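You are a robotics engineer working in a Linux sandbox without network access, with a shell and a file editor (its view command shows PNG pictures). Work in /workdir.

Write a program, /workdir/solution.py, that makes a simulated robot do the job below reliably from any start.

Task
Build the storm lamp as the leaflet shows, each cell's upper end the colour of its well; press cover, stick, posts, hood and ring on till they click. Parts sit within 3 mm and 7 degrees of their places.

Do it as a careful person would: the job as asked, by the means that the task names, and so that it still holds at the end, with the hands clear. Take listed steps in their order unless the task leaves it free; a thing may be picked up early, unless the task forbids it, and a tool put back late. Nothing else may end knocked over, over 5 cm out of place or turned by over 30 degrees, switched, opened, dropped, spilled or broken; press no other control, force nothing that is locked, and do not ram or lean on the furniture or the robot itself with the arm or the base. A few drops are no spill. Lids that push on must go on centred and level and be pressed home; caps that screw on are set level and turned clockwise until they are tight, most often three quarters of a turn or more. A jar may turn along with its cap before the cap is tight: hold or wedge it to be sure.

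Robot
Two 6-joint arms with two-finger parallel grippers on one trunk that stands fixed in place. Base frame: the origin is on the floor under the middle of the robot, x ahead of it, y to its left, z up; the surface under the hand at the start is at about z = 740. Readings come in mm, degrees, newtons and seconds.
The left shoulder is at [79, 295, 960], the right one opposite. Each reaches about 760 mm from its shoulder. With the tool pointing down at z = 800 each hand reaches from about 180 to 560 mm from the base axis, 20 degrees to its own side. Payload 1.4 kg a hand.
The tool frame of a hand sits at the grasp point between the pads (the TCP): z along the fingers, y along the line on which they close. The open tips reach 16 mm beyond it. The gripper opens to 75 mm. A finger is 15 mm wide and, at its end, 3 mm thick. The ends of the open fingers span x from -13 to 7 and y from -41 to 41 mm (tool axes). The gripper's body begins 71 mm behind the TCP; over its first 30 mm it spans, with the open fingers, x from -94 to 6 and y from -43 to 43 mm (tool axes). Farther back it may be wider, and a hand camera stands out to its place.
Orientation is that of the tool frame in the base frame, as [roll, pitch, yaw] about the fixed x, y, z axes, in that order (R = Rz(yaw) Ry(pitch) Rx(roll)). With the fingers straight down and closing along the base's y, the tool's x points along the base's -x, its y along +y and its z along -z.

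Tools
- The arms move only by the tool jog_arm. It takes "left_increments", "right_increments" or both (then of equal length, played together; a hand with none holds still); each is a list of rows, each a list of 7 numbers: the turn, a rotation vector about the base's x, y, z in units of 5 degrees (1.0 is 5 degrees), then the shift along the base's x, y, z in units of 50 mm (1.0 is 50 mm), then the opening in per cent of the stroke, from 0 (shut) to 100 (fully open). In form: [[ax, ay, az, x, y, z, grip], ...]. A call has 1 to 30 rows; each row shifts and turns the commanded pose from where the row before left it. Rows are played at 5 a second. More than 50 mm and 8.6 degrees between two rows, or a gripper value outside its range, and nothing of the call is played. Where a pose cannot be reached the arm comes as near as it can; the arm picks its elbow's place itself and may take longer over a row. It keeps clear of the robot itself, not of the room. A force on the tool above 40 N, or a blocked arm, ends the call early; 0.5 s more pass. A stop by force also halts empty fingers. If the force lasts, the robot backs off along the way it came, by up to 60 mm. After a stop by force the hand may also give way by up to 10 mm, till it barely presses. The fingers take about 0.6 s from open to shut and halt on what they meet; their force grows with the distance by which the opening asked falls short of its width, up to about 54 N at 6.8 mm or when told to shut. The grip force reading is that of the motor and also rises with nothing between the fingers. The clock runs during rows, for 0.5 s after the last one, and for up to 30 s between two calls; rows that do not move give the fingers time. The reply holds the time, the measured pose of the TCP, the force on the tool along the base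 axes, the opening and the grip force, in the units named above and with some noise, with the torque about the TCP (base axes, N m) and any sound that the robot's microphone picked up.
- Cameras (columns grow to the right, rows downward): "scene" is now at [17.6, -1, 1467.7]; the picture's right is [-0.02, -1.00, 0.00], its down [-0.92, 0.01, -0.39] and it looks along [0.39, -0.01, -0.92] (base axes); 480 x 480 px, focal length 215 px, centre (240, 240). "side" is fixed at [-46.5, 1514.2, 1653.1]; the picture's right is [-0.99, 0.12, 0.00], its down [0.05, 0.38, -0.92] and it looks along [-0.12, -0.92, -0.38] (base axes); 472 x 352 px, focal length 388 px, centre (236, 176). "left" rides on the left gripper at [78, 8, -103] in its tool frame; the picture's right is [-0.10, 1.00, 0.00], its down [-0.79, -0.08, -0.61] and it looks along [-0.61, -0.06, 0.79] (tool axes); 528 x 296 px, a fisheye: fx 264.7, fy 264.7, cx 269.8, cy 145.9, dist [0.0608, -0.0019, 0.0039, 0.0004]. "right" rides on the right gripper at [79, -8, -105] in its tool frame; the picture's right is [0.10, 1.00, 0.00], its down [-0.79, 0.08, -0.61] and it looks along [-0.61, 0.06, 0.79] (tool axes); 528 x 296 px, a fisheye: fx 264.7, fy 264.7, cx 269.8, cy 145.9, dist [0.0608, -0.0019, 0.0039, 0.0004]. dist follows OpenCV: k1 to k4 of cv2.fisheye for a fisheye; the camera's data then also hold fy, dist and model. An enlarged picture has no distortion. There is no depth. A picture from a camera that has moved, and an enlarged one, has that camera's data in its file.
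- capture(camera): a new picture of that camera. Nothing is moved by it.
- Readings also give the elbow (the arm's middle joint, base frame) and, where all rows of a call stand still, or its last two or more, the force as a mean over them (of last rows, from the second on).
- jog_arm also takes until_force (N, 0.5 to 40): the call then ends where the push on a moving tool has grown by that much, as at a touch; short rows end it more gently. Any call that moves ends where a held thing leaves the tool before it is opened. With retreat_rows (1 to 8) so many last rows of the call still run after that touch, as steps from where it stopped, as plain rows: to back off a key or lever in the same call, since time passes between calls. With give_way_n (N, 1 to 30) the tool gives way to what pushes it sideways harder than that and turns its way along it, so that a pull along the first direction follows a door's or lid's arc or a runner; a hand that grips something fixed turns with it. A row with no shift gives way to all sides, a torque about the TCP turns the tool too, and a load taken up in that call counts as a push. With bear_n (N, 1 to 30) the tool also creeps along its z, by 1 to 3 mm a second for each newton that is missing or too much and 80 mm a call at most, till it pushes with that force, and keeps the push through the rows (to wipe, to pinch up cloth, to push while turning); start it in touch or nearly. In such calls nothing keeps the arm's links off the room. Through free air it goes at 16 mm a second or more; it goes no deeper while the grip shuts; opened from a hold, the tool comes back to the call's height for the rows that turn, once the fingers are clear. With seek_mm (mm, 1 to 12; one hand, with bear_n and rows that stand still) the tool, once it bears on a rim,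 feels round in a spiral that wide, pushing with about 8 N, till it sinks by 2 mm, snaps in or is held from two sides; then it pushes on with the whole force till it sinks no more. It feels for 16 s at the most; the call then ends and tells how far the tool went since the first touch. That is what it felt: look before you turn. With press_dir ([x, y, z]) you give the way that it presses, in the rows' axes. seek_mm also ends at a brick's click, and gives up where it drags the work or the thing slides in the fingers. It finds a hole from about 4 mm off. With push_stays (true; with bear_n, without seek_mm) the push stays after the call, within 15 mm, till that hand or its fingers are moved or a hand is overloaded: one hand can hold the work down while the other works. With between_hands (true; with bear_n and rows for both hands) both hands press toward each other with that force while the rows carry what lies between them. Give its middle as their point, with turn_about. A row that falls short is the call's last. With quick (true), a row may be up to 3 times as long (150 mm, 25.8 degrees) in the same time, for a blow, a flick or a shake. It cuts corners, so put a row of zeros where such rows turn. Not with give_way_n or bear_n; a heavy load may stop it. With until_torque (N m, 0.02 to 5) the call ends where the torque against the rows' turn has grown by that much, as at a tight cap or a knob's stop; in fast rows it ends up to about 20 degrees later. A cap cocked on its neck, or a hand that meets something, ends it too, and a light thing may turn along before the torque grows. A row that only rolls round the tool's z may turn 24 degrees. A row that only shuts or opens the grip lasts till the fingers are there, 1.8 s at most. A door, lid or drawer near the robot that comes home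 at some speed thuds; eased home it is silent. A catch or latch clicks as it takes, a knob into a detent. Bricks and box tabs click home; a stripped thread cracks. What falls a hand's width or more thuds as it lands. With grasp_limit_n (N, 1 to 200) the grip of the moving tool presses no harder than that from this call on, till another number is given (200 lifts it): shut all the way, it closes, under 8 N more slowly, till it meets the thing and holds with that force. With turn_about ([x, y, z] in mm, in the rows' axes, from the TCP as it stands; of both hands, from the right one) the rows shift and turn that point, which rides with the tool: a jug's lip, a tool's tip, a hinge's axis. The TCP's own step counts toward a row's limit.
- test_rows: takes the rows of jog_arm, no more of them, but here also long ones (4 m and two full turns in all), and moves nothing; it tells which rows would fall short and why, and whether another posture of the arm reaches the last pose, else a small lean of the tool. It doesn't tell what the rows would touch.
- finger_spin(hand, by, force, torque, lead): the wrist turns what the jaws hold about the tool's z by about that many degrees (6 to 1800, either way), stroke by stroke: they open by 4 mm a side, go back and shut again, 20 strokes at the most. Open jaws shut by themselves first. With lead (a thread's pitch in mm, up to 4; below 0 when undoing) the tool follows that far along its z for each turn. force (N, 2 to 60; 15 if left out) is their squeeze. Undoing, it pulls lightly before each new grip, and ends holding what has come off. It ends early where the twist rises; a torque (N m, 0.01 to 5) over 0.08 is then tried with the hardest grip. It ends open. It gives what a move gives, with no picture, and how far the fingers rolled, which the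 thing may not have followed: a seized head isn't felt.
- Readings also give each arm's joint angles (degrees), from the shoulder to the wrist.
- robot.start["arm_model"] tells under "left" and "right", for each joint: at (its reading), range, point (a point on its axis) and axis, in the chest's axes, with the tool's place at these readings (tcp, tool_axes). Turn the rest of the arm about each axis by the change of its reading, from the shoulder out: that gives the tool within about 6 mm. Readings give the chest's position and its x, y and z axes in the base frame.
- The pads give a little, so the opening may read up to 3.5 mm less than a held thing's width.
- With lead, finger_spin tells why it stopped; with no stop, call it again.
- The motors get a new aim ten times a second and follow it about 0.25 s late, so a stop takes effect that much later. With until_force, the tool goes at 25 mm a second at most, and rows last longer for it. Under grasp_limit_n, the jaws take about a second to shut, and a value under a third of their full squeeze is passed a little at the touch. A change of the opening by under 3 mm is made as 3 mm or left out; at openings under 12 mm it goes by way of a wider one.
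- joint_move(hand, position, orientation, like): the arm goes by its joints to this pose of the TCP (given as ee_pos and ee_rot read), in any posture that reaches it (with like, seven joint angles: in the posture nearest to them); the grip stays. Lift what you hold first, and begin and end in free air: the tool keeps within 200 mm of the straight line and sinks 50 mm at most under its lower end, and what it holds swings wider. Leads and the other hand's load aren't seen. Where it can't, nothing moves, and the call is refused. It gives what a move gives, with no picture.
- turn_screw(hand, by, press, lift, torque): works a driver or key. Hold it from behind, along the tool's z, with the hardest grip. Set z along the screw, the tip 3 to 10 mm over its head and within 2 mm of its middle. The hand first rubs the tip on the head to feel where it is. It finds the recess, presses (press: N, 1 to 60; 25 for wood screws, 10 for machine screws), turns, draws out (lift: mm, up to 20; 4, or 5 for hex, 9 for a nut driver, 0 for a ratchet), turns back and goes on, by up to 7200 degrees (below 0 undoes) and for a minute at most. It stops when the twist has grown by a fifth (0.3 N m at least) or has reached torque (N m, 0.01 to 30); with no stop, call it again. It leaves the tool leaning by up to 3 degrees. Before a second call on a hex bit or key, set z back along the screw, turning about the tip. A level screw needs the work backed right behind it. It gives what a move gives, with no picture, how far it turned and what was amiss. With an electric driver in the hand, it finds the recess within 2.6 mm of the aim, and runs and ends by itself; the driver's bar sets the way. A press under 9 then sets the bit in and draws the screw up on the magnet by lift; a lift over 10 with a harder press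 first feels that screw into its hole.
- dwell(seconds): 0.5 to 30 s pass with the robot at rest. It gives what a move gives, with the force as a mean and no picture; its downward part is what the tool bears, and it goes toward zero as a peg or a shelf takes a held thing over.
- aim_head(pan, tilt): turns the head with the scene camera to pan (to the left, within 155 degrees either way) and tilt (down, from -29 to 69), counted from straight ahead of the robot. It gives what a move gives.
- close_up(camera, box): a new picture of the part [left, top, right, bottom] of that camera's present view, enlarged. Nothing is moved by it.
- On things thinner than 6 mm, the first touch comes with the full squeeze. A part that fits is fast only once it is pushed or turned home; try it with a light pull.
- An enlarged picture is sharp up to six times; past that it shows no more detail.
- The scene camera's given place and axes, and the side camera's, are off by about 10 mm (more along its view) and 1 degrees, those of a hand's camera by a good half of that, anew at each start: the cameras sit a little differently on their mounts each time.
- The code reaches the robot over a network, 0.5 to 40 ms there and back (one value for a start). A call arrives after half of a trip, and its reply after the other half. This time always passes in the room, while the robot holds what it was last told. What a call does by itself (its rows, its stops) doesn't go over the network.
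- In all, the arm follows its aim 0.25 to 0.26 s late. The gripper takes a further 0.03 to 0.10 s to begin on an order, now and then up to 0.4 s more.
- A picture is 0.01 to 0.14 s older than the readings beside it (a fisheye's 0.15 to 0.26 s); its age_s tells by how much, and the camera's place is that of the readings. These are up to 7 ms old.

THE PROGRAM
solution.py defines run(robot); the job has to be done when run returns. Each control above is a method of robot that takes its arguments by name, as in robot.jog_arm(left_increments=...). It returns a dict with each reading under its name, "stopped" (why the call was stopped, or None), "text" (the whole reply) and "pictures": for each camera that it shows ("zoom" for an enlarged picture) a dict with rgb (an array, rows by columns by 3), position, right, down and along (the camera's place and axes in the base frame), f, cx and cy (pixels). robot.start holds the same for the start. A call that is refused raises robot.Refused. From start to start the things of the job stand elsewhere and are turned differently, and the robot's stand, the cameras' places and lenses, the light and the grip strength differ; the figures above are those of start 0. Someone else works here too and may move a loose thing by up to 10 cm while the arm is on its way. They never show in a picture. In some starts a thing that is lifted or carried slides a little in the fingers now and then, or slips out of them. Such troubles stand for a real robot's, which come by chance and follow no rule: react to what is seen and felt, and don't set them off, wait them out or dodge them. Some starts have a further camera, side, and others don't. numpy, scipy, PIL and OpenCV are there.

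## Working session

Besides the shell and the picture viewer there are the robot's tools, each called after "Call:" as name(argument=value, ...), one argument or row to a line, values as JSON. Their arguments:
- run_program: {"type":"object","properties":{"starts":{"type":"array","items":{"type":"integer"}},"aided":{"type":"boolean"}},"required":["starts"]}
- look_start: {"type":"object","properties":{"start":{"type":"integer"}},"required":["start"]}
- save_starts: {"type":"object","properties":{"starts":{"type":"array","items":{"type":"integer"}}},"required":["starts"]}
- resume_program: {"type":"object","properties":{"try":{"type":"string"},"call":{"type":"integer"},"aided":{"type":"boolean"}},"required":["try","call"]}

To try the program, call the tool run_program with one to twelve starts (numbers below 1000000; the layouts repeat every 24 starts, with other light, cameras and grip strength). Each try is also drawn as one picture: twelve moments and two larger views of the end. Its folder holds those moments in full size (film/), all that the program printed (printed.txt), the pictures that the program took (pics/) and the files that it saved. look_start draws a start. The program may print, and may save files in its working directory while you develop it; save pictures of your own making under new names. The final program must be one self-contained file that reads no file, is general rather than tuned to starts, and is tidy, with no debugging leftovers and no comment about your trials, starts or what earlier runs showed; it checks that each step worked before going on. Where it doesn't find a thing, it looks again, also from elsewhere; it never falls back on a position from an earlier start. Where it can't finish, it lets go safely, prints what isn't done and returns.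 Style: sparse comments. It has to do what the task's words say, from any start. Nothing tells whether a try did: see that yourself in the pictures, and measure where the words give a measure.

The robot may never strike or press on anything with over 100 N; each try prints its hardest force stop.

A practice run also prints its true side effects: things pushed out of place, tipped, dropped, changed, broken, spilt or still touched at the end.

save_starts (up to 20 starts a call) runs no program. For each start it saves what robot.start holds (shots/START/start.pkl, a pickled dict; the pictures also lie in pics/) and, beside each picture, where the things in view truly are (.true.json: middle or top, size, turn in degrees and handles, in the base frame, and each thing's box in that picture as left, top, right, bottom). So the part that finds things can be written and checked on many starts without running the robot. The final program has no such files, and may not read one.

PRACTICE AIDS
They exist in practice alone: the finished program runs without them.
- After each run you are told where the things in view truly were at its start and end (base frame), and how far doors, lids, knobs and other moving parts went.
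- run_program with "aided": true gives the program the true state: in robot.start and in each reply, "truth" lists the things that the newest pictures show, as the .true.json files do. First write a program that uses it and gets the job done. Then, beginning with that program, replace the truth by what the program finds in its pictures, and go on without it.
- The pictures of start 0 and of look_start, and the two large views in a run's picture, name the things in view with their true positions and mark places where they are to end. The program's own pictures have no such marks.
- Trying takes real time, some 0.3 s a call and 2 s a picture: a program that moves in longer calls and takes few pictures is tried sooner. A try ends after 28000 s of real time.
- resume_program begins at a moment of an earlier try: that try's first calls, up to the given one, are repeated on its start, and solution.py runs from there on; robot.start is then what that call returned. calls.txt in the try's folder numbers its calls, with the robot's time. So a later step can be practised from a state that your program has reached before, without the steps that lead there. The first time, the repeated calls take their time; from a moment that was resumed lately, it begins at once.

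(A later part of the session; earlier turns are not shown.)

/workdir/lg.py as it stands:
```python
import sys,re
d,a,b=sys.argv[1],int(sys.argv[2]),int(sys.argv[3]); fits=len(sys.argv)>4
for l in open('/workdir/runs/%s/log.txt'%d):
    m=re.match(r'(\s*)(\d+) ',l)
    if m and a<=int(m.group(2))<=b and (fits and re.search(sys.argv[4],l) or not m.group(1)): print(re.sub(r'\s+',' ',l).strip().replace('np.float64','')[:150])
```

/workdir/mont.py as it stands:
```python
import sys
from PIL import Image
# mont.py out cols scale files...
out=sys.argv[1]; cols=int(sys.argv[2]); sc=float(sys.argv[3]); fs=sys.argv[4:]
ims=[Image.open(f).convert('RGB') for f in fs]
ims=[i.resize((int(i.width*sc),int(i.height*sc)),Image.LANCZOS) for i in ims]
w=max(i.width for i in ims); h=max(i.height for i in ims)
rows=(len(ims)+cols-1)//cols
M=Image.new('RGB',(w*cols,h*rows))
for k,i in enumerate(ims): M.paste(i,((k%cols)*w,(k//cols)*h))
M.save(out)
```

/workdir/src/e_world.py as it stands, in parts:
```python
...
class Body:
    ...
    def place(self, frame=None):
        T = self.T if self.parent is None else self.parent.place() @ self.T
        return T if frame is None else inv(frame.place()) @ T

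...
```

View /workdir/pics/a.png

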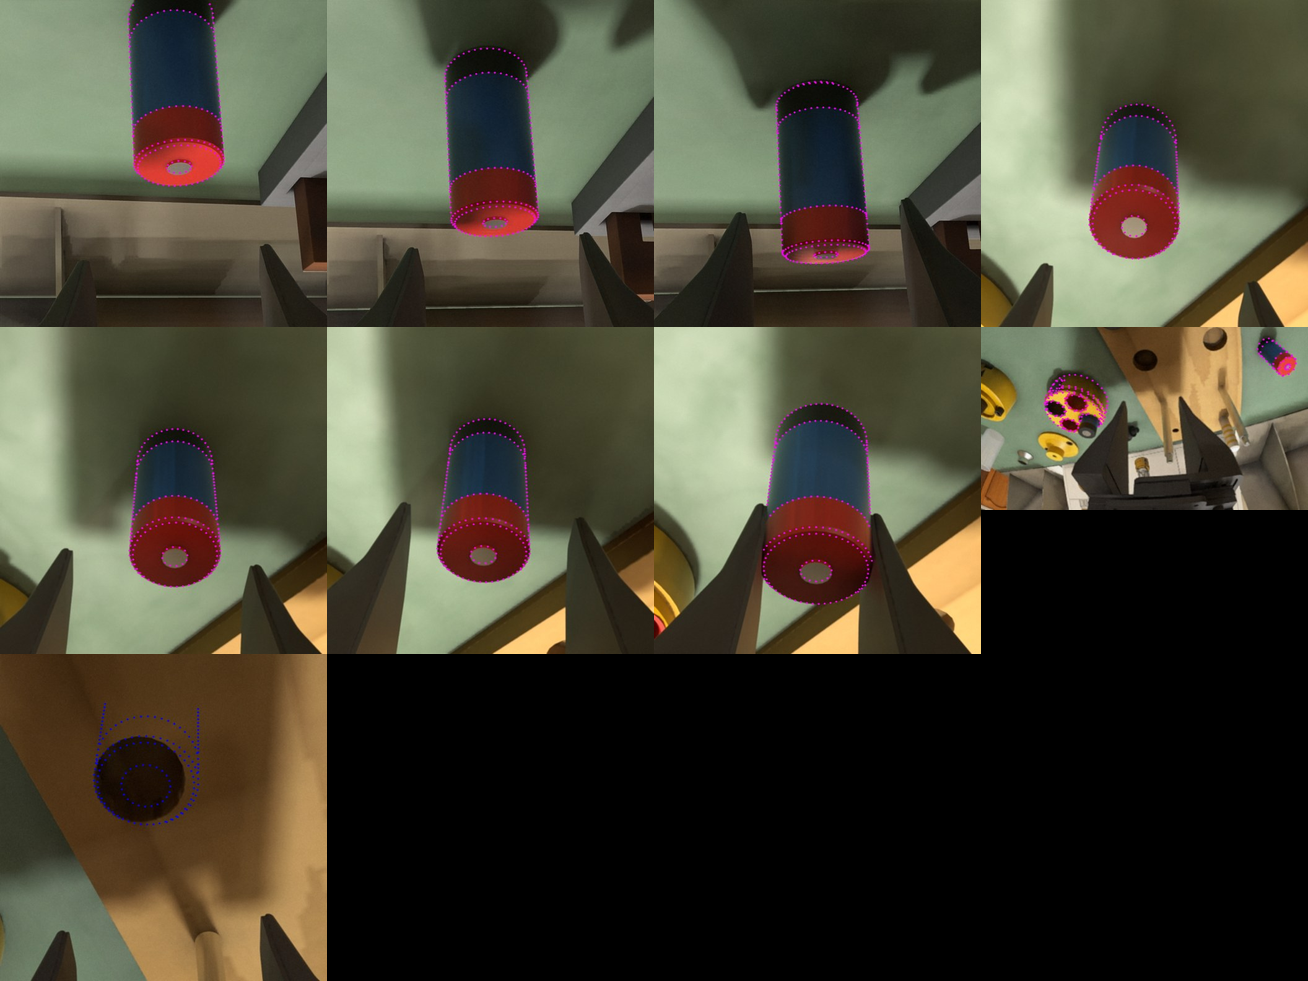

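```bash
cd /workdir && cat > e1.py <<'E'
from devlib import *
for ck in ('027_start11/ck_surveyed_64.pkl','027_start11/ck_s1_134.pkl','027_start5/ck_surveyed_62.pkl','027_start1/ck_surveyed_69.pkl'):
    j=pickle.load(open('runs/'+ck,'rb')); b,=j.get('board')
    print(ck,[(p.place(b)[:3,3].round(),round(p.merit,2)) for p in j.get('black cell')])
E
python e1.py; python lg.py 027_start11 88 104 'black cell'|tail -9; echo; python lg.py 027_start11 275 356 | grep -v view; python lg.py 027_start11 300 312 'red cell'; cd runs/027_start11/ov; python /workdir/mont.py /workdir/pics/a.png 4 0.62 $(ls|awk -F. '$1>=296 && $1<=314')
```

```text
027_start11/ck_surveyed_64.pkl [(array([-22., -38.,  -0.]), np.float64(0.4)), (array([-71., -41.,   5.]), np.float64(0.34))]
027_start11/ck_s1_134.pkl [(array([-19., -39.,   0.]), np.float64(0.4)), (array([  15., -146.,    6.]), np.float64(0.34))]
027_start5/ck_surveyed_62.pkl [(array([-99., -35.,  -0.]), np.float64(0.4)), (array([-22., -34.,   0.]), np.float64(0.36))]
027_start1/ck_surveyed_69.pkl [(array([-92., -41.,   5.]), np.float64(0.34)), (array([-22., -42.,   5.]), np.float64(0.34))]
88 inspect ring [(0.34)]
88 ===== s0 t=87
88 plan black cell 0.02 right 10.00
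92 r black cell score 0.39 n 203 sur 4 [38.6 2.1 -1. 0.3 -1. 0. ]
97 r black cell score 0.40 n 246 sur 4 [-2.3 0.9 0.2 -0.2 0.8 0.1]
100 r black cell score 0.41 n 248 sur 1 [ 0. -0.4 0. 0. 0.4 0. ]
103 width 24.20

279 off [-0.9 -1.8 44.3 -0.5 -0.2 0.1] [-0.3 -0.3 -1.5]
283 off [-0.9 0.3 31.5 -0. -0.2 -0.1] [-0.6 1.7 -1. ]
288 off [-0.9 -0. 31.7 -0.1 -0.3 0.5] [-0.9 0.2 -1.8]
291 off [ 0.3 -0.3 31.7 -0.2 -0.7 0.2] [ 0.9 -1.1 -0.9]
296 off [-0.1 -0.4 31.9 -0.2 -0.6 0.9] [-0.2 1.4 -1.4]
300 off [-1.8 0.4 18.8 0.4 1.6 0.5] [-0.5 0.7 -1.1]
303 off [-1.4 0.2 12.9 0.3 1.7 -0.2] [-0.3 1.1 -0.7]
306 off [-2. 0.5 6.4 0.1 0.5 -0. ] [-0.7 0.6 -1.2]
309 off [-2.1 0.4 4.3 0. 0.6 0. ] [ 1.7 -1.4 0.5]
309 stuck at 0.00
313 off [-2.1 0.4 3.7 0.2 0.7 -0.1] [-2.5 2.1 -0.6]
316 off [ 0.3 -1.8 30.6 -0.7 -3. 0.1] [-0.7 0.7 -3.4]
323 off [ 0.6 0.4 33.5 0.1 -0.9 0.3] [0.8 0.3 0.4]
330 off [ 0.2 -0.2 31.7 -0.2 -1. 0.3] [-0.1 0.7 -1.4]
337 off [ 0.1 -0.4 31.8 -0.2 -1. 0.6] [ 0.6 -0.1 -0.8]
345 off [-1. -0.1 18.4 -0.3 -0.1 -0.1] [-1.1 -0.4 -1. ]
348 off [-2.5 0.2 13.4 0.6 2.6 -0. ] [ 0.4 -1.4 -0.4]
351 off [-2.2 0.1 4.1 0.2 0.9 -0.2] [ 0.1 0. -1.2]
354 off [-2.2 0.4 2.6 0.3 0.8 0. ] [-0.8 0.9 -0.6]
354 stuck at 0.00
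300 r red cell score 0.38 n 139 sur 2 [-0.6 0. -1. -0.6 0. 0. ]
300 r red cell score 0.38 n 67 sur 0 [-0. -0.5 -0.2 -0.1 -0.3 0. ]
300 off [-1.8 0.4 18.8 0.4 1.6 0.5] [-0.5 0.7 -1.1]
302 l red cell score 0.42 n 141 sur 2 [ 0.3 -0.1 -0.5 0.7 -0.7 0. ]
302 l red cell score 0.46 n 144 sur 3 [-1.4 0.5 -0.3 0.7 2.2 -0. ]
303 r red cell score 0.39 n 143 sur 2 [-0.6 0. -0.9 -0.6 0.1 0. ]
303 r red cell score 0.34 n 55 sur 1 [ 0.6 -0.2 -0.3 -0.2 -0.6 0. ]
303 off [-1.4 0.2 12.9 0.3 1.7 -0.2] [-0.3 1.1 -0.7]
305 l red cell score 0.43 n 144 sur 3 [ 0.4 0.1 -0.4 0.9 -0.7 0. ]
305 l red cell score 0.43 n 140 sur 1 [-0.9 0.3 0.2 0.3 0.9 -0. ]
306 r red cell score 0.39 n 151 sur 2 [-0.5 -0. -0.8 -0.6 0.1 0. ]
306 r red cell score 0.29 n 47 sur 0 [ 0.1 0.2 0.3 -0.1 -0.3 0. ]
306 off [-2. 0.5 6.4 0.1 0.5 -0. ] [-0.7 0.6 -1.2]
308 l red cell score 0.44 n 144 sur 3 [ 0.2 -0.1 -0.7 0.9 -0.6 0. ]
308 l red cell score 0.42 n 138 sur 0 [-0.3 0.1 0.1 0.1 0.3 -0. ]
309 r red cell score 0.39 n 151 sur 2 [-0.6 0. -0.8 -0.6 0.1 0. ]
309 r red cell score 0.35 n 41 sur 0 [ 0. 0. 0.2 -0.1 -0.3 0. ]
309 off [-2.1 0.4 4.3 0. 0.6 0. ] [ 1.7 -1.4 0.5]
309 stuck at 0.00
312 l red cell score 0.44 n 145 sur 3 [ 0.4 0.1 -0.4 0.9 -0.6 0. ]
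312 l red cell score 0.42 n 137 sur 0 [-0.2 0.1 -0.1 0.2 0.3 -0. ]
```

View /workdir/pics/a.png

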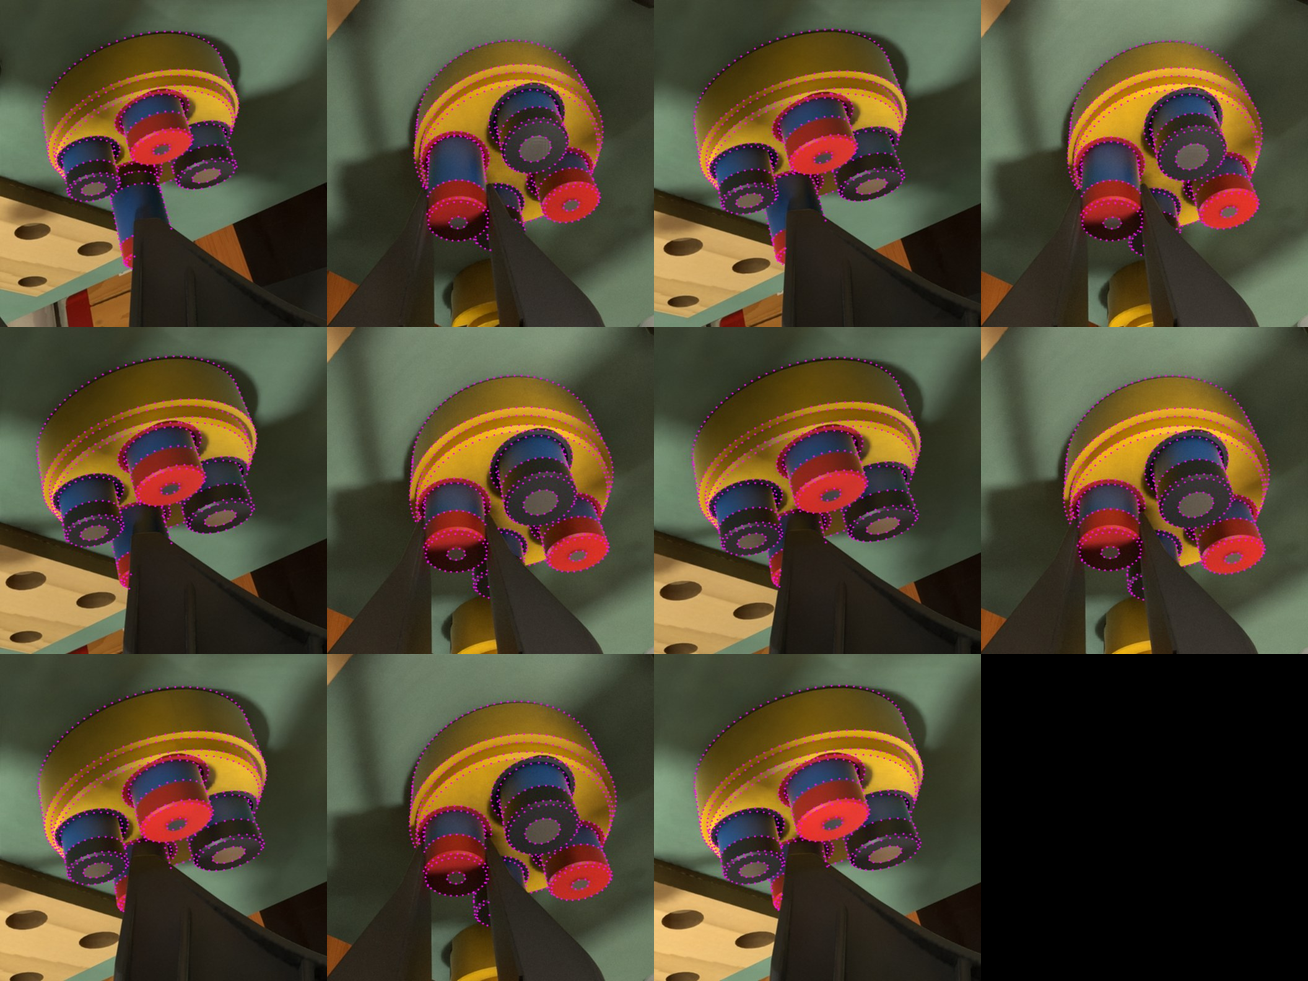

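```bash
cd /workdir && for r in "255 322" "352 379" "505 532" "688 712"; do python lg.py 027_start1 $r | grep -v view | cut -c1-130; echo; done
```

```text
259 off [-1.9 1.8 28.6 -0.1 0.4 -1.3] [-0.8 0.5 -1. ]
265 off [-1.1 1. 32.2 -0.2 0.1 1.5] [-2.8 -2.7 -2.1]
271 off [-1.6 1.6 30.6 -0. 0.3 1. ] [ 0.6 -0.3 -0.8]
276 off [-2.2 1.7 27.9 -0.1 0.4 -0.1] [ 0.6 -0.4 3.5]
276 stuck at 20.70
280 off [-2. 1.6 28. -0.2 0.2 -0.1] [-1.2 -2.2 -0.7]
283 off [ 0.7 0.8 32.4 0. 0.1 0. ] [-2.2 -3.3 -2. ]
288 off [-1.1 1.5 29.2 0.2 0.6 -0.4] [ 1. 0.1 -1.4]
295 off [-1. 1.2 29.1 0.2 0.7 -0.4] [-0.5 -1. 0.2]
302 off [-1.7 1.6 29.9 0.2 0.9 0.1] [-0.9 -1.2 -1.8]
309 off [ 0.3 0.7 20.4 -0.2 0.2 0.3] [ 1.5 2.4 -0.3]
312 off [-0.5 0.1 14. -1.6 1.8 0.1] [-2. -2.2 -1.2]
315 off [-0.7 -0.4 7.3 -1.2 1.2 0.2] [-1.4 -0.1 -0.9]
318 off [-0.9 -0.5 1.5 -0.4 0.6 0.2] [-1.4 -0.2 -1.8]
322 off [-0.2 0.4 -0.2 -0.2 0.6 0.2] [ 0.2 -1.7 -1.4]
322 left at [-0.2 0.4 -0.2 -0.2 0.6 0.2] False
322 ===== s4 t=130
322 plan cover 0.62 right 10.02

355 off [ 1.5 -0.1 10.7 0.1 -0.1 0.1] [ 1.1 1. -0.1]
359 off [ 0.3 -0.6 12.7 0. 0.2 -0. ] [ 0.1 -1. 0. ]
364 off [ 2.2 -1. 8.2 -0.1 -0.3 0.2] [-1.1 -0.7 2.4]
364 stuck at 2.50
368 off [ 0.3 -0.2 0.5 -0.2 -0.3 0.6] [-0.4 -0.6 -1. ]
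369 press 6 [-0.7 0.1 0.5 -0.1 -0. 0.4] [2.6 4. 5.1]
370 press 12 [ 0.4 -0.2 -0.9 -0.1 -0.1 0.4] [0.4 0.5 8.8]
371 press 18 [ 0.6 -1.5 -1.5 -0.2 -0.2 0.4] [ 0.6 0. 13.9]
372 press 24 [ 2. -2.5 -3.8 -0.4 -0.4 0.4] [ 1.6 1.6 20.3] heard: snap
375 off [ 0.5 0.2 -0.6 0.1 0. 0.6] [0.8 0.6 2.1]
379 off [-0.1 0.1 -0.9 0.1 -0. 1.2] [0.6 0.8 0.5]
379 left at [-0.1 0.1 -0.9 0.1 -0. 1.2] True
379 ===== s5 t=143
379 plan stick 6.04 left 39.97

507 off [ 0.3 0.2 37.5 0.3 0. -0.2] [-2.3 -0.7 -1.3]
510 off [-0.1 -0.3 11.4 0.1 -0.1 0.1] [ 0. 0.7 -0.7]
513 off [ 3.1 1.3 6.5 0.6 -1.2 -0.5] [ 0.8 -0.2 3.3]
513 stuck at 0.00
517 off [ 2.7 1.2 5.6 1.3 -2.7 -0.2] [2.7 1.3 2.2]
520 off [ 1.1 0.4 9.2 0.2 -0.2 -0.4] [-1.7 -1.3 -1.2]
525 off [-0.3 0.1 9.5 0.1 0.1 -0.4] [-1.8 -0.4 -2.5]
528 off [-0.3 0.9 -0.3 0. -0. 0. ] [-0.2 1.3 0.6]
532 off [-0.5 1. -0.4 -0. -0.1 0. ] [2.3 1.2 0.2]
532 left at [-0.5 1. -0.4 -0. -0.1 0. ] False
532 ===== s8 t=173
532 plan post 0.47 left 10.01

688 off [ 0.4 -0.5 13.3 0.6 -0.3 -0.2] [-1.4 -1.6 -2.5]
696 off [-0.1 -1. 6.7 0.1 -0.1 -0.5] [ 1.7 2.1 -0.1]
696 stuck at 4.50
700 off [ 0.3 -0.3 0.9 0.1 0. -0.1] [1.7 1.7 0.4]
701 press 6 [ 0. -0.5 -0. -0. 0.1 -0.1] [2.2 2.3 5.6] hardest press of base, trunk or arm so far: 59 N
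702 press 12 [-0.3 -0.8 -1.1 0. 0.2 -0.1] [ 2.2 2.7 10.9] hardest press of base, trunk or arm so far: 59 N
703 press 18 [-1.4 -0.5 -2.5 -0. 0.3 -0.1] [ 0.5 1.1 14.8] hardest press of base, trunk or arm so far: 59 N
704 press 24 [-1.1 -0.8 -3.1 -0.1 0.2 -0.1] [-1.1 -0.7 19.8] hardest press of base, trunk or arm so far: 59 N
705 press 30 [-1.7 -0.5 -4.8 0.1 0.4 -0.1] [-0.9 -0.5 25.4] heard: snap | hardest press of base, trunk or arm so far: 59 N
708 off [ 0. -0.1 -0.4 0.1 -0. -0.2] [2.8 2.8 3.1]
712 off [ 0.3 -0.2 -0.4 -0. 0. -0.1] [-1.1 -0.2 -1.6]
712 left at [ 0.3 -0.2 -0.4 -0. 0. -0.1] True
712 ===== s11 t=202
712 plan ring inf None None
712 TROUBLE the ring cannot be brought to its place
```

```bash
cd /workdir && ls && wc -l src/*.py
```

```text
__pycache__
cal.pkl
cal1.py
cal2.py
d1.py
d2.py
d3.py
d4.py
d5.py
dev0.py
dev1.py
dev2.py
devlib.py
e1.py
e2.py
ed.py
f1.py
f2.py
f3.py
fit0.py
g1.py
g2.py
g3.py
g4.py
g5.py
g6.py
g7.py
g8.py
g9.py
geo.py
id1.py
id2.py
kin.py
lay.py
lg.py
lib.py
log.txt
mock.py
mont.py
pics
plot.py
r1.py
runs
shots
solution.py
src
start0
survey.pkl
t1.py
t2.py
t3.py
t4.py
t5.py
t6.py
t7.py
t8.py
t9.py
   103 src/a_math.py
   127 src/b_shape.py
   126 src/c_parts.py
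   206 src/d_vision.py
    82 src/e_world.py
   248 src/f_arm.py
   198 src/g_room.py
   142 src/h_eyes.py
   220 src/i_find.py
   301 src/j_job.py
   301 src/k_lamp.py
  2054 total
```

```bash
cd /workdir && cat src/a_math.py src/b_shape.py src/c_parts.py
```

```text
import functools
import itertools

import cv2
import numpy as np
from scipy.spatial import ConvexHull
from scipy.spatial.transform import Rotation

TABLE = 740.0
UP = np.array([0.0, 0.0, 1.0])


class Trouble(Exception):
    """A step did not work."""


class Astray(Trouble):
    """A part is not where it should be."""

    def __init__(self, part):
        super().__init__("the %s is not where it should be" % part.kind)
        self.part = part


# ---------------------------------------------------------------- poses

def turn(vector):
    return cv2.Rodrigues(np.radians(np.asarray(vector, float)))[0]


def turn_of(R):
    return np.degrees(Rotation.from_matrix(R[:3, :3]).as_rotvec())


def pose(R=None, p=None):
    T = np.eye(4)
    if R is not None:
        T[:3, :3] = R
    if p is not None:
        T[:3, 3] = p
    return T


def at(x=0, y=0, z=0, yaw=0):
    return pose(turn([0, 0, yaw]), [x, y, z])


def inv(T):
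    return pose(T[:3, :3].T, -T[:3, :3].T @ T[:3, 3])


def apply(T, points):
    return np.asarray(points, float) @ T[:3, :3].T + T[:3, 3]


def nudge(T, d):
    return T @ pose(turn(d[3:]), d[:3])


def gap(A, B):
    """The nudge that takes pose A to pose B."""
    D = inv(A) @ B
    return np.r_[D[:3, 3], turn_of(D)]


def norm(v):
    return float(np.linalg.norm(v))


def unit(v):
    return v / (np.linalg.norm(v, axis=-1, keepdims=True) + 1e-12)


def wrap(angle, period=360):
    return (angle + period / 2) % period - period / 2


def yaw_of(T):
    return np.degrees(np.arctan2(T[1, 0], T[0, 0]))


def tilt_of(T):
    return np.degrees(np.arccos(np.clip(T[2, 2], -1, 1)))


def lies(T):
    return tilt_of(T) > 45


def swing(a, b):
    """The shortest rotation that takes direction a to direction b."""
    a, b = unit(np.asarray(a, float)), unit(np.asarray(b, float))
    axis = np.cross(a, b)
    return turn(unit(axis) * np.degrees(np.arctan2(norm(axis), a @ b)))


def hand_axes(yaw, lean=0):
    """Fingers down, camera looking along yaw, the tips leaning that way by lean."""
    return turn([0, 0, yaw]) @ turn([0, -lean, 0]) @ np.diag([-1.0, 1.0, -1.0])


def step(x):
    return 0.5 + 0.5 * np.tanh(x)


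# ---------------------------------------------------------------- shapes

STUFF = {"-": 0, "Y": 1, "K": 2, "R": 3, "B": 4, "W": 5}


class Shape:
    """Turned solids (x, y, outline), convex blocks (colour, corners) and a hoop.

    An outline runs r, z, colour, r, z, ...: Yellow, blacK, Red, Blue, White or
    any (-), with a dot after the colour where the next corner shows no edge.
    A plain shape shows only its silhouette.
    """

    def __init__(self, turned=(), blocks=(), hoop=None, plain=False):
        self.hoop, self.plain = hoop, plain
        cones, stuff, self.rims, self.lines, self.blocks = [], [], [], [], []
        for x, y, outline in turned:
            r, z, colours = outline[0::3], outline[1::3], outline[2::3]
            first, last = len(cones), len(cones) + len(colours) - 1
            for i, colour in enumerate(colours):
                cones.append((x, y, r[i], z[i], r[i + 1], z[i + 1]))
                stuff.append(STUFF[colour[0]])
            for i in range(len(r)):
                if r[i] > 0 and not (i and colours[i - 1].endswith(".")):
                    self.rims.append((x, y, r[i], z[i], max(first, first + i - 1), min(last, first + i)))
        self.cones = np.array(cones, float).reshape(-1, 6)
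        reach = [(x + s * r, y + s * r, z) for x, y, *ends in cones
                 for r, z in (ends[:2], ends[2:]) for s in (-1, 1)]
        for colour, corners in blocks:
            corners = np.array(corners, float)
            planes = np.unique(ConvexHull(corners).equations.round(4), axis=0)
            touch = np.abs(corners @ planes[:, :3].T + planes[:, 3]) < 0.03
            for i, j in itertools.combinations(range(len(corners)), 2):
                faces = np.flatnonzero(touch[i] & touch[j]) + len(stuff)
                if len(faces) > 1:
                    self.lines.append((corners[i], corners[j], faces[0], faces[1]))
            self.blocks.append((planes, len(stuff)))
            stuff += [STUFF[colour]] * len(planes)
            reach += list(corners)
        if hoop:
            height, radius, _ = hoop
            a = np.arange(96) * np.pi / 48
            self.beads = np.c_[radius * np.cos(a), 0 * a, height + radius * np.sin(a)]
            stuff.append(STUFF["K"])
            reach += list(self.beads)
        self.stuff = np.array(stuff + [0])
        low, high = np.min(reach, axis=0), np.max(reach, axis=0)
        self.middle, self.size = (low + high) / 2, norm(high - low) / 2
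        self.radius = max(high[:2] - low[:2]) / 2

    def outline(self, eye, spacing):
        """Points on all edges and contours: place, tangent, the faces on both sides."""
        rows = []

        def add(points, tangents, a, b):
            rows.append(np.column_stack([points, np.broadcast_to(tangents, points.shape),
                                         np.full(len(points), a), np.full(len(points), b)]))

        def line(A, B, a, b):
            n = max(1, round(norm(B - A) / spacing))
            add(A + (np.arange(n)[:, None] + 0.5) / n * (B - A), unit(B - A), a, b)

        for x, y, r, z, a, b in self.rims:
            n = max(8, int(2 * np.pi * r / spacing))
            t = (np.arange(n) + 0.5) * 2 * np.pi / n
            add(np.c_[x + r * np.cos(t), y + r * np.sin(t), np.full(n, z)],
                np.c_[-np.sin(t), np.cos(t), 0 * t], a, b)
        for face, (x, y, r0, z0, r1, z1) in enumerate(self.cones):
            if z1 - z0 < 2.5:
                continue
            k = (r0 + (r1 - r0) / (z1 - z0) * (eye[2] - z0)) / (np.hypot(eye[0] - x, eye[1] - y) + 1e-6)
            if abs(k) < 1:
                for t in np.arctan2(eye[1] - y, eye[0] - x) + np.array([1, -1]) * np.arccos(k):
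                    c, s = np.cos(t), np.sin(t)
                    line(np.array([x + r0 * c, y + r0 * s, z0]), np.array([x + r1 * c, y + r1 * s, z1]), face, face)
        for A, B, a, b in self.lines:
            line(A, B, a, b)
        if self.hoop:
            height, radius, wire = self.hoop
            beads = self.beads[::max(1, round(spacing * 48 / np.pi / radius))]
            along = unit(np.cross(beads - height * UP, [0, 1, 0]))
            for s in (-wire, wire):
                add(beads + s * unit(np.cross(along, beads - eye)), along, len(self.stuff) - 2, len(self.stuff) - 2)
        rows = np.vstack(rows)
        return rows[:, :3], rows[:, 3:6], rows[:, 6:].astype(int)

    def cast(self, eye, rays):
        """Depth and face of the first hit of each ray."""
        depth, face = np.full(len(rays), np.inf), np.full(len(rays), -1)
        near = np.linalg.norm(np.cross(rays, self.middle - eye), axis=1) < self.size + 4
        if not near.any():
            return depth, face
        rays = rays[near]
        hits = np.full((len(rays), len(self.stuff)), np.inf)
        dx, dy, dz = rays[:, :1], rays[:, 1:2], rays[:, 2:]
        x, y, r0, z0, r1, z1 = self.cones.T
        x, y, z = eye[0] - x, eye[1] - y, eye[2] - z0
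        flat = z1 == z0
        height = np.where(flat, 1, z1 - z0)
        slope = (r1 - r0) / height
        with np.errstate(all="ignore"):
            t = -z / dz
            r = np.hypot(x + t * dx, y + t * dy)
            first = np.where(flat & (t > 0) & (r >= np.minimum(r0, r1)) & (r <= np.maximum(r0, r1)), t, np.inf)
            r = r0 + slope * z
            a, b = dx * dx + dy * dy - (slope * dz) ** 2, x * dx + y * dy - r * slope * dz
            root = np.sqrt(b * b - a * (x * x + y * y - r * r))
            for t in ((root - b) / a, (-root - b) / a):
                s = (z + t * dz) / height
                first = np.where(~flat & (t > 0) & (s >= 0) & (s <= 1) & (t < first), t, first)
            hits[:, :len(self.cones)] = first
            for planes, start in self.blocks:
                rate = rays @ planes[:, :3].T + 1e-12
                t = -(planes[:, :3] @ eye + planes[:, 3]) / rate
                enter = np.where(rate < 0, t, -np.inf)
                t_in = enter.max(1)
                ok = np.flatnonzero((t_in < np.where(rate > 0, t, np.inf).min(1)) & (t_in > 0))
                hits[ok, start + enter.argmax(1)[ok]] = t_in[ok]
            if self.hoop:
                b = rays @ (self.beads - eye).T
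                inside = b * b - ((self.beads - eye) ** 2).sum(1) + self.hoop[2] ** 2
                hits[:, -2] = np.where(inside > 0, b - np.sqrt(inside), np.inf).min(1)
        depth[near] = hits.min(1)
        face[near] = np.where(np.isfinite(depth[near]), hits.argmin(1), -1)
        return depth, face


# ---------------------------------------------------------------- the parts (mm, z from the foot)

POST_X, WELL_XY, HOOP = 39.5, 18.5, 42.5
WELLS = [(WELL_XY, WELL_XY), (-WELL_XY, WELL_XY), (-WELL_XY, -WELL_XY), (WELL_XY, -WELL_XY)]
# The board's holes: x, y, radius and the height of the floor.
HOLES = ([(x, y, 14, 5) for x in (-100, -35) for y in (-40, 40)]
         + [(35, -40, 5.5, 9), (35, 40, 5.5, 9), (100, -40, 5.5, 9), (100, 40, 8.5, 6)])


def box(xs, ys, zs):
    return list(itertools.product(xs, ys, zs))


KEY = "K", box((-7.5, 7.5), (-43, -47.5), (12, 30)) + box((-4, 4), (-43, -47.5), (34,))
ARROW = "K", [(x, y, z) for x, y in ((0, -44), (6, -34), (-6, -34)) for z in (39, 40.1)]


def base_shape(colours):
    body = (0, 0, "Y", 46, 0, "Y", 46, 25.6, "Y", 42.8, 25.6, "Y", 42.8, 32.1, "Y", 41.4, 33.7, "Y", 0, 33.7)
    rims = [(x, y, (16, 33.75, colour, 13.6, 33.75, "-", 0, 33.75)) for (x, y), colour in zip(WELLS, colours)]
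    return Shape([(0, 0, body)] + rims, [KEY])


def cell_shape(top):
    foot, low, high, dot = ("K", 9, 39, 3.6) if top == "R" else ("R", 11, 41, 6.1)
    return Shape([(0, 0, (0, 0, foot, 12, 0, foot, 13, 1, foot, 13, low, "B", 13, high, top,
                          13, 49, top, 12, 50, top, dot, 50, "W", 0, 50))])


def cover_shape():
    body = (0, 0, "Y", 46, 0, "Y", 46, 39, "Y", 45, 40, "Y", 32.6, 40, "Y", 32.6, 47, "Y", 30.8, 47, "Y", 29.6, 46,
            "Y", 29.6, 40, "Y", 11.9, 40, "K", 11.9, 60, "K", 6.6, 60, "K", 5.1, 58.5, "K.", 5.1, 45)
    socket = (6.4, 40, "K", 6.4, 50, "K", 4.5, 50, "K", 3.4, 48.8, "K.", 3.4, 40)
    return Shape([(0, 0, body), (POST_X, 0, socket), (-POST_X, 0, socket)], [ARROW])


def stick_shape():
    bands = [v for i in range(4) for v in ("-", 8, 30 + 9 * i, "Y", 8, 34.2 + 9 * i)]
    return Shape([(0, 0, (0, 0, "-", 4, 0, "-", 5, 1, "-", 5, 12, "-", 8, 12, *bands, "-", 8, 68, "W", 6, 70, "W", 0, 70))])


def hood_shape():
    body = (0, 0, "Y", 48, 0, "Y", 48, 5, "Y", 47, 6, "Y", 31, 6, "Y", 19, 16.2, "Y", 19, 32, "Y",
            6.6, 32, "Y", 5.1, 30.5, "-.", 5.1, 20)
    eye = (7.45, 6.05, "K", 3.4, 6.05, "-", 0, 6.05)
    return Shape([(0, 0, body), (POST_X, 0, eye), (-POST_X, 0, eye)])


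def board_shape():
    holes = [(x, y, (r, 18.05, "-", 0, 18.05)) for x, y, r, _ in HOLES]
    return Shape(holes, [("Y", box((-130, 130), (-70, 70), (0, 18)))])


@functools.lru_cache
def hand_shape(width, whole):
    """The fingers in the tool's frame; whole, also the rest of the gripper."""
    cuts = ((14, 7, -4.7, 3), (-5, 4.5, -24.4, 7.3), (-42, 6, -55.4, 20.5), (-58, 6, -90, 25))[:4 if whole else 3]
    half = width / 2 - 0.4
    blocks = [("K", [corner for z, near, far, thick in pair
                     for corner in box((near, far), (s * (half + (16 - z) / 20), s * (half + thick)), (z,))])
              for s in (1, -1) for pair in zip(cuts, cuts[1:])]
    if whole:
        return Shape([(-44, 0, (0, -200, "K", 30, -200, "K", 30, -101))],
                     blocks + [("K", box((-94, 6), (-45, 45), (-101, -66)))])
    shape = Shape([], blocks, plain=True)
    shape.lines = [line for line in shape.lines if line[0][2] != line[1][2] or line[0][2] > 0]
    return shape


SHAPES = {
    "robot": Shape([], [("-", box((-250, 153), (-400, 400), (830, 895)))]),
    "board": board_shape(),
    "base": base_shape("RKRK"),
    "cover": cover_shape(),
    "hood": hood_shape(),
    "stick": stick_shape(),
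    "red cell": cell_shape("R"),
    "black cell": cell_shape("K"),
    "reflector": Shape([(0, 0, (0, 0, "-", 24.5, 0, "-", 25.4, 3, "-", 15.9, 14, "-", 15.9, 26, "-",
                                12.5, 26, "-.", 12.5, 0))]),
    "globe": Shape([(0, 0, (26.5, 1, "-", 28.9, 1, "-", 28.9, 88.6, "W", 26.5, 88.6, "-.", 26.5, 1))]),
    "post": Shape([(0, 0, (0, 0, "-", 3.3, 0, "-", 3.3, 9, "-", 5, 9, "-", 5, 89, "-", 3.3, 89, "-",
                           3.3, 97, "-", 2.3, 98, "W", 0, 98))]),
    "ring": Shape([(0, 0, (0, 0, "K", 4, 0, "K", 5, 1, "K", 5, 11.8, "K", 10, 11.8, "K", 10, 24.1, "K", 0, 24.1))],
                  hoop=(HOOP, 18.85, 2.9)),
}

CELLS = ("red cell", "black cell")
COUNTS = {"board": 1, "base": 1, "cover": 1, "hood": 1, "globe": 1, "reflector": 1, "ring": 1, "red cell": 2, "black cell": 2}
MARKS = {"base": (Shape([], [KEY]), 90), "cover": (Shape([], [ARROW]), 180)}

# Parts on their side: the tilt, the height of the middle, the width at the grip and its place along the part.
SIDES = {"red cell": (90, 13, 26, 13), "black cell": (90, 13, 26, 13), "stick": (90, 8, 16, 26), "post": (90, 5, 10, 47),
         "globe": (90, 28.5, 57, 30), "ring": (100.6, 8.6, 20, 17.5)}
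LYING = {kind: pose(turn([tilt, 0, 0]), height * UP) @ pose(p=-SHAPES[kind].middle) for kind, (tilt, height, *_) in SIDES.items()}

# Rough bulk for keeping clear: x, y, half length, half width, radius, from z, to z.
BULK = {
    "board": [(0, 0, 129, 69, 1, 0, 18)],
    "base": [(0, 0, 0, 0, 46, 0, 33.4)],
    "cover": [(0, 0, 0, 0, 46, 0, 40), (0, 0, 0, 0, 12, 40, 60), (0, 0, 0, 0, 32.6, 40, 42),
              (POST_X, 0, 0, 0, 6.5, 40, 50), (-POST_X, 0, 0, 0, 6.5, 40, 50)],
    "hood": [(0, 0, 0, 0, 48, 0, 6), (0, 0, 0, 0, 19, 6, 32)],
    "stick": [(0, 0, 0, 0, 8, 0, 70)],
    "red cell": [(0, 0, 0, 0, 13, 0, 50)],
    "black cell": [(0, 0, 0, 0, 13, 0, 50)],
    "reflector": [(0, 0, 0, 0, 25, 0, 8), (0, 0, 0, 0, 16, 8, 26)],
    "globe": [(0, 0, 0, 0, 28.5, 0, 89)],
    "post": [(0, 0, 0, 0, 5, 0, 98)],
    "ring": [(0, 0, 0, 0, 10, 0, 24), (0, 0, 19, 0, 3, 24, 64.5)],
}

# Width at the grip, height of the fingertips on the part, squeeze (N).
GRIPS = {"cover": (24, 44, 200), "hood": (38, 18, 200), "stick": (16, 50, 200),
         "red cell": (26, 35, 200), "black cell": (26, 35, 200), "reflector": (31.5, 16, 20), "globe": (57, 72, 20),
         "post": (10, 80, 200), "ring": (44, 35, 200)}

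# What takes each part and the height of its seat on that. Then heights over the seat: where
# the part enters, where it comes to rest unpressed, and from where it comes straight down.
SEATS = {"red cell": ("base", 6, 27.7, 0, 45), "black cell": ("base", 6, 27.7, 0, 45), "cover": ("base", 25.7, 8, 2.5, 46),
         "stick": ("cover", 49, 11, 7.5, 28), "reflector": ("cover", 40, 20, 0, 94), "globe": ("cover", 40.5, 6.5, 0, 95),
         "post": ("cover", 41, 9, 4, 28), "hood": ("cover", 130.3, 8.7, 4.5, 24), "ring": ("hood", 20, 12, 8, 28)}
CLICKS = ("cover", "stick", "post", "hood", "ring")
KEYED = ("base", "cover", "hood", "ring")
```

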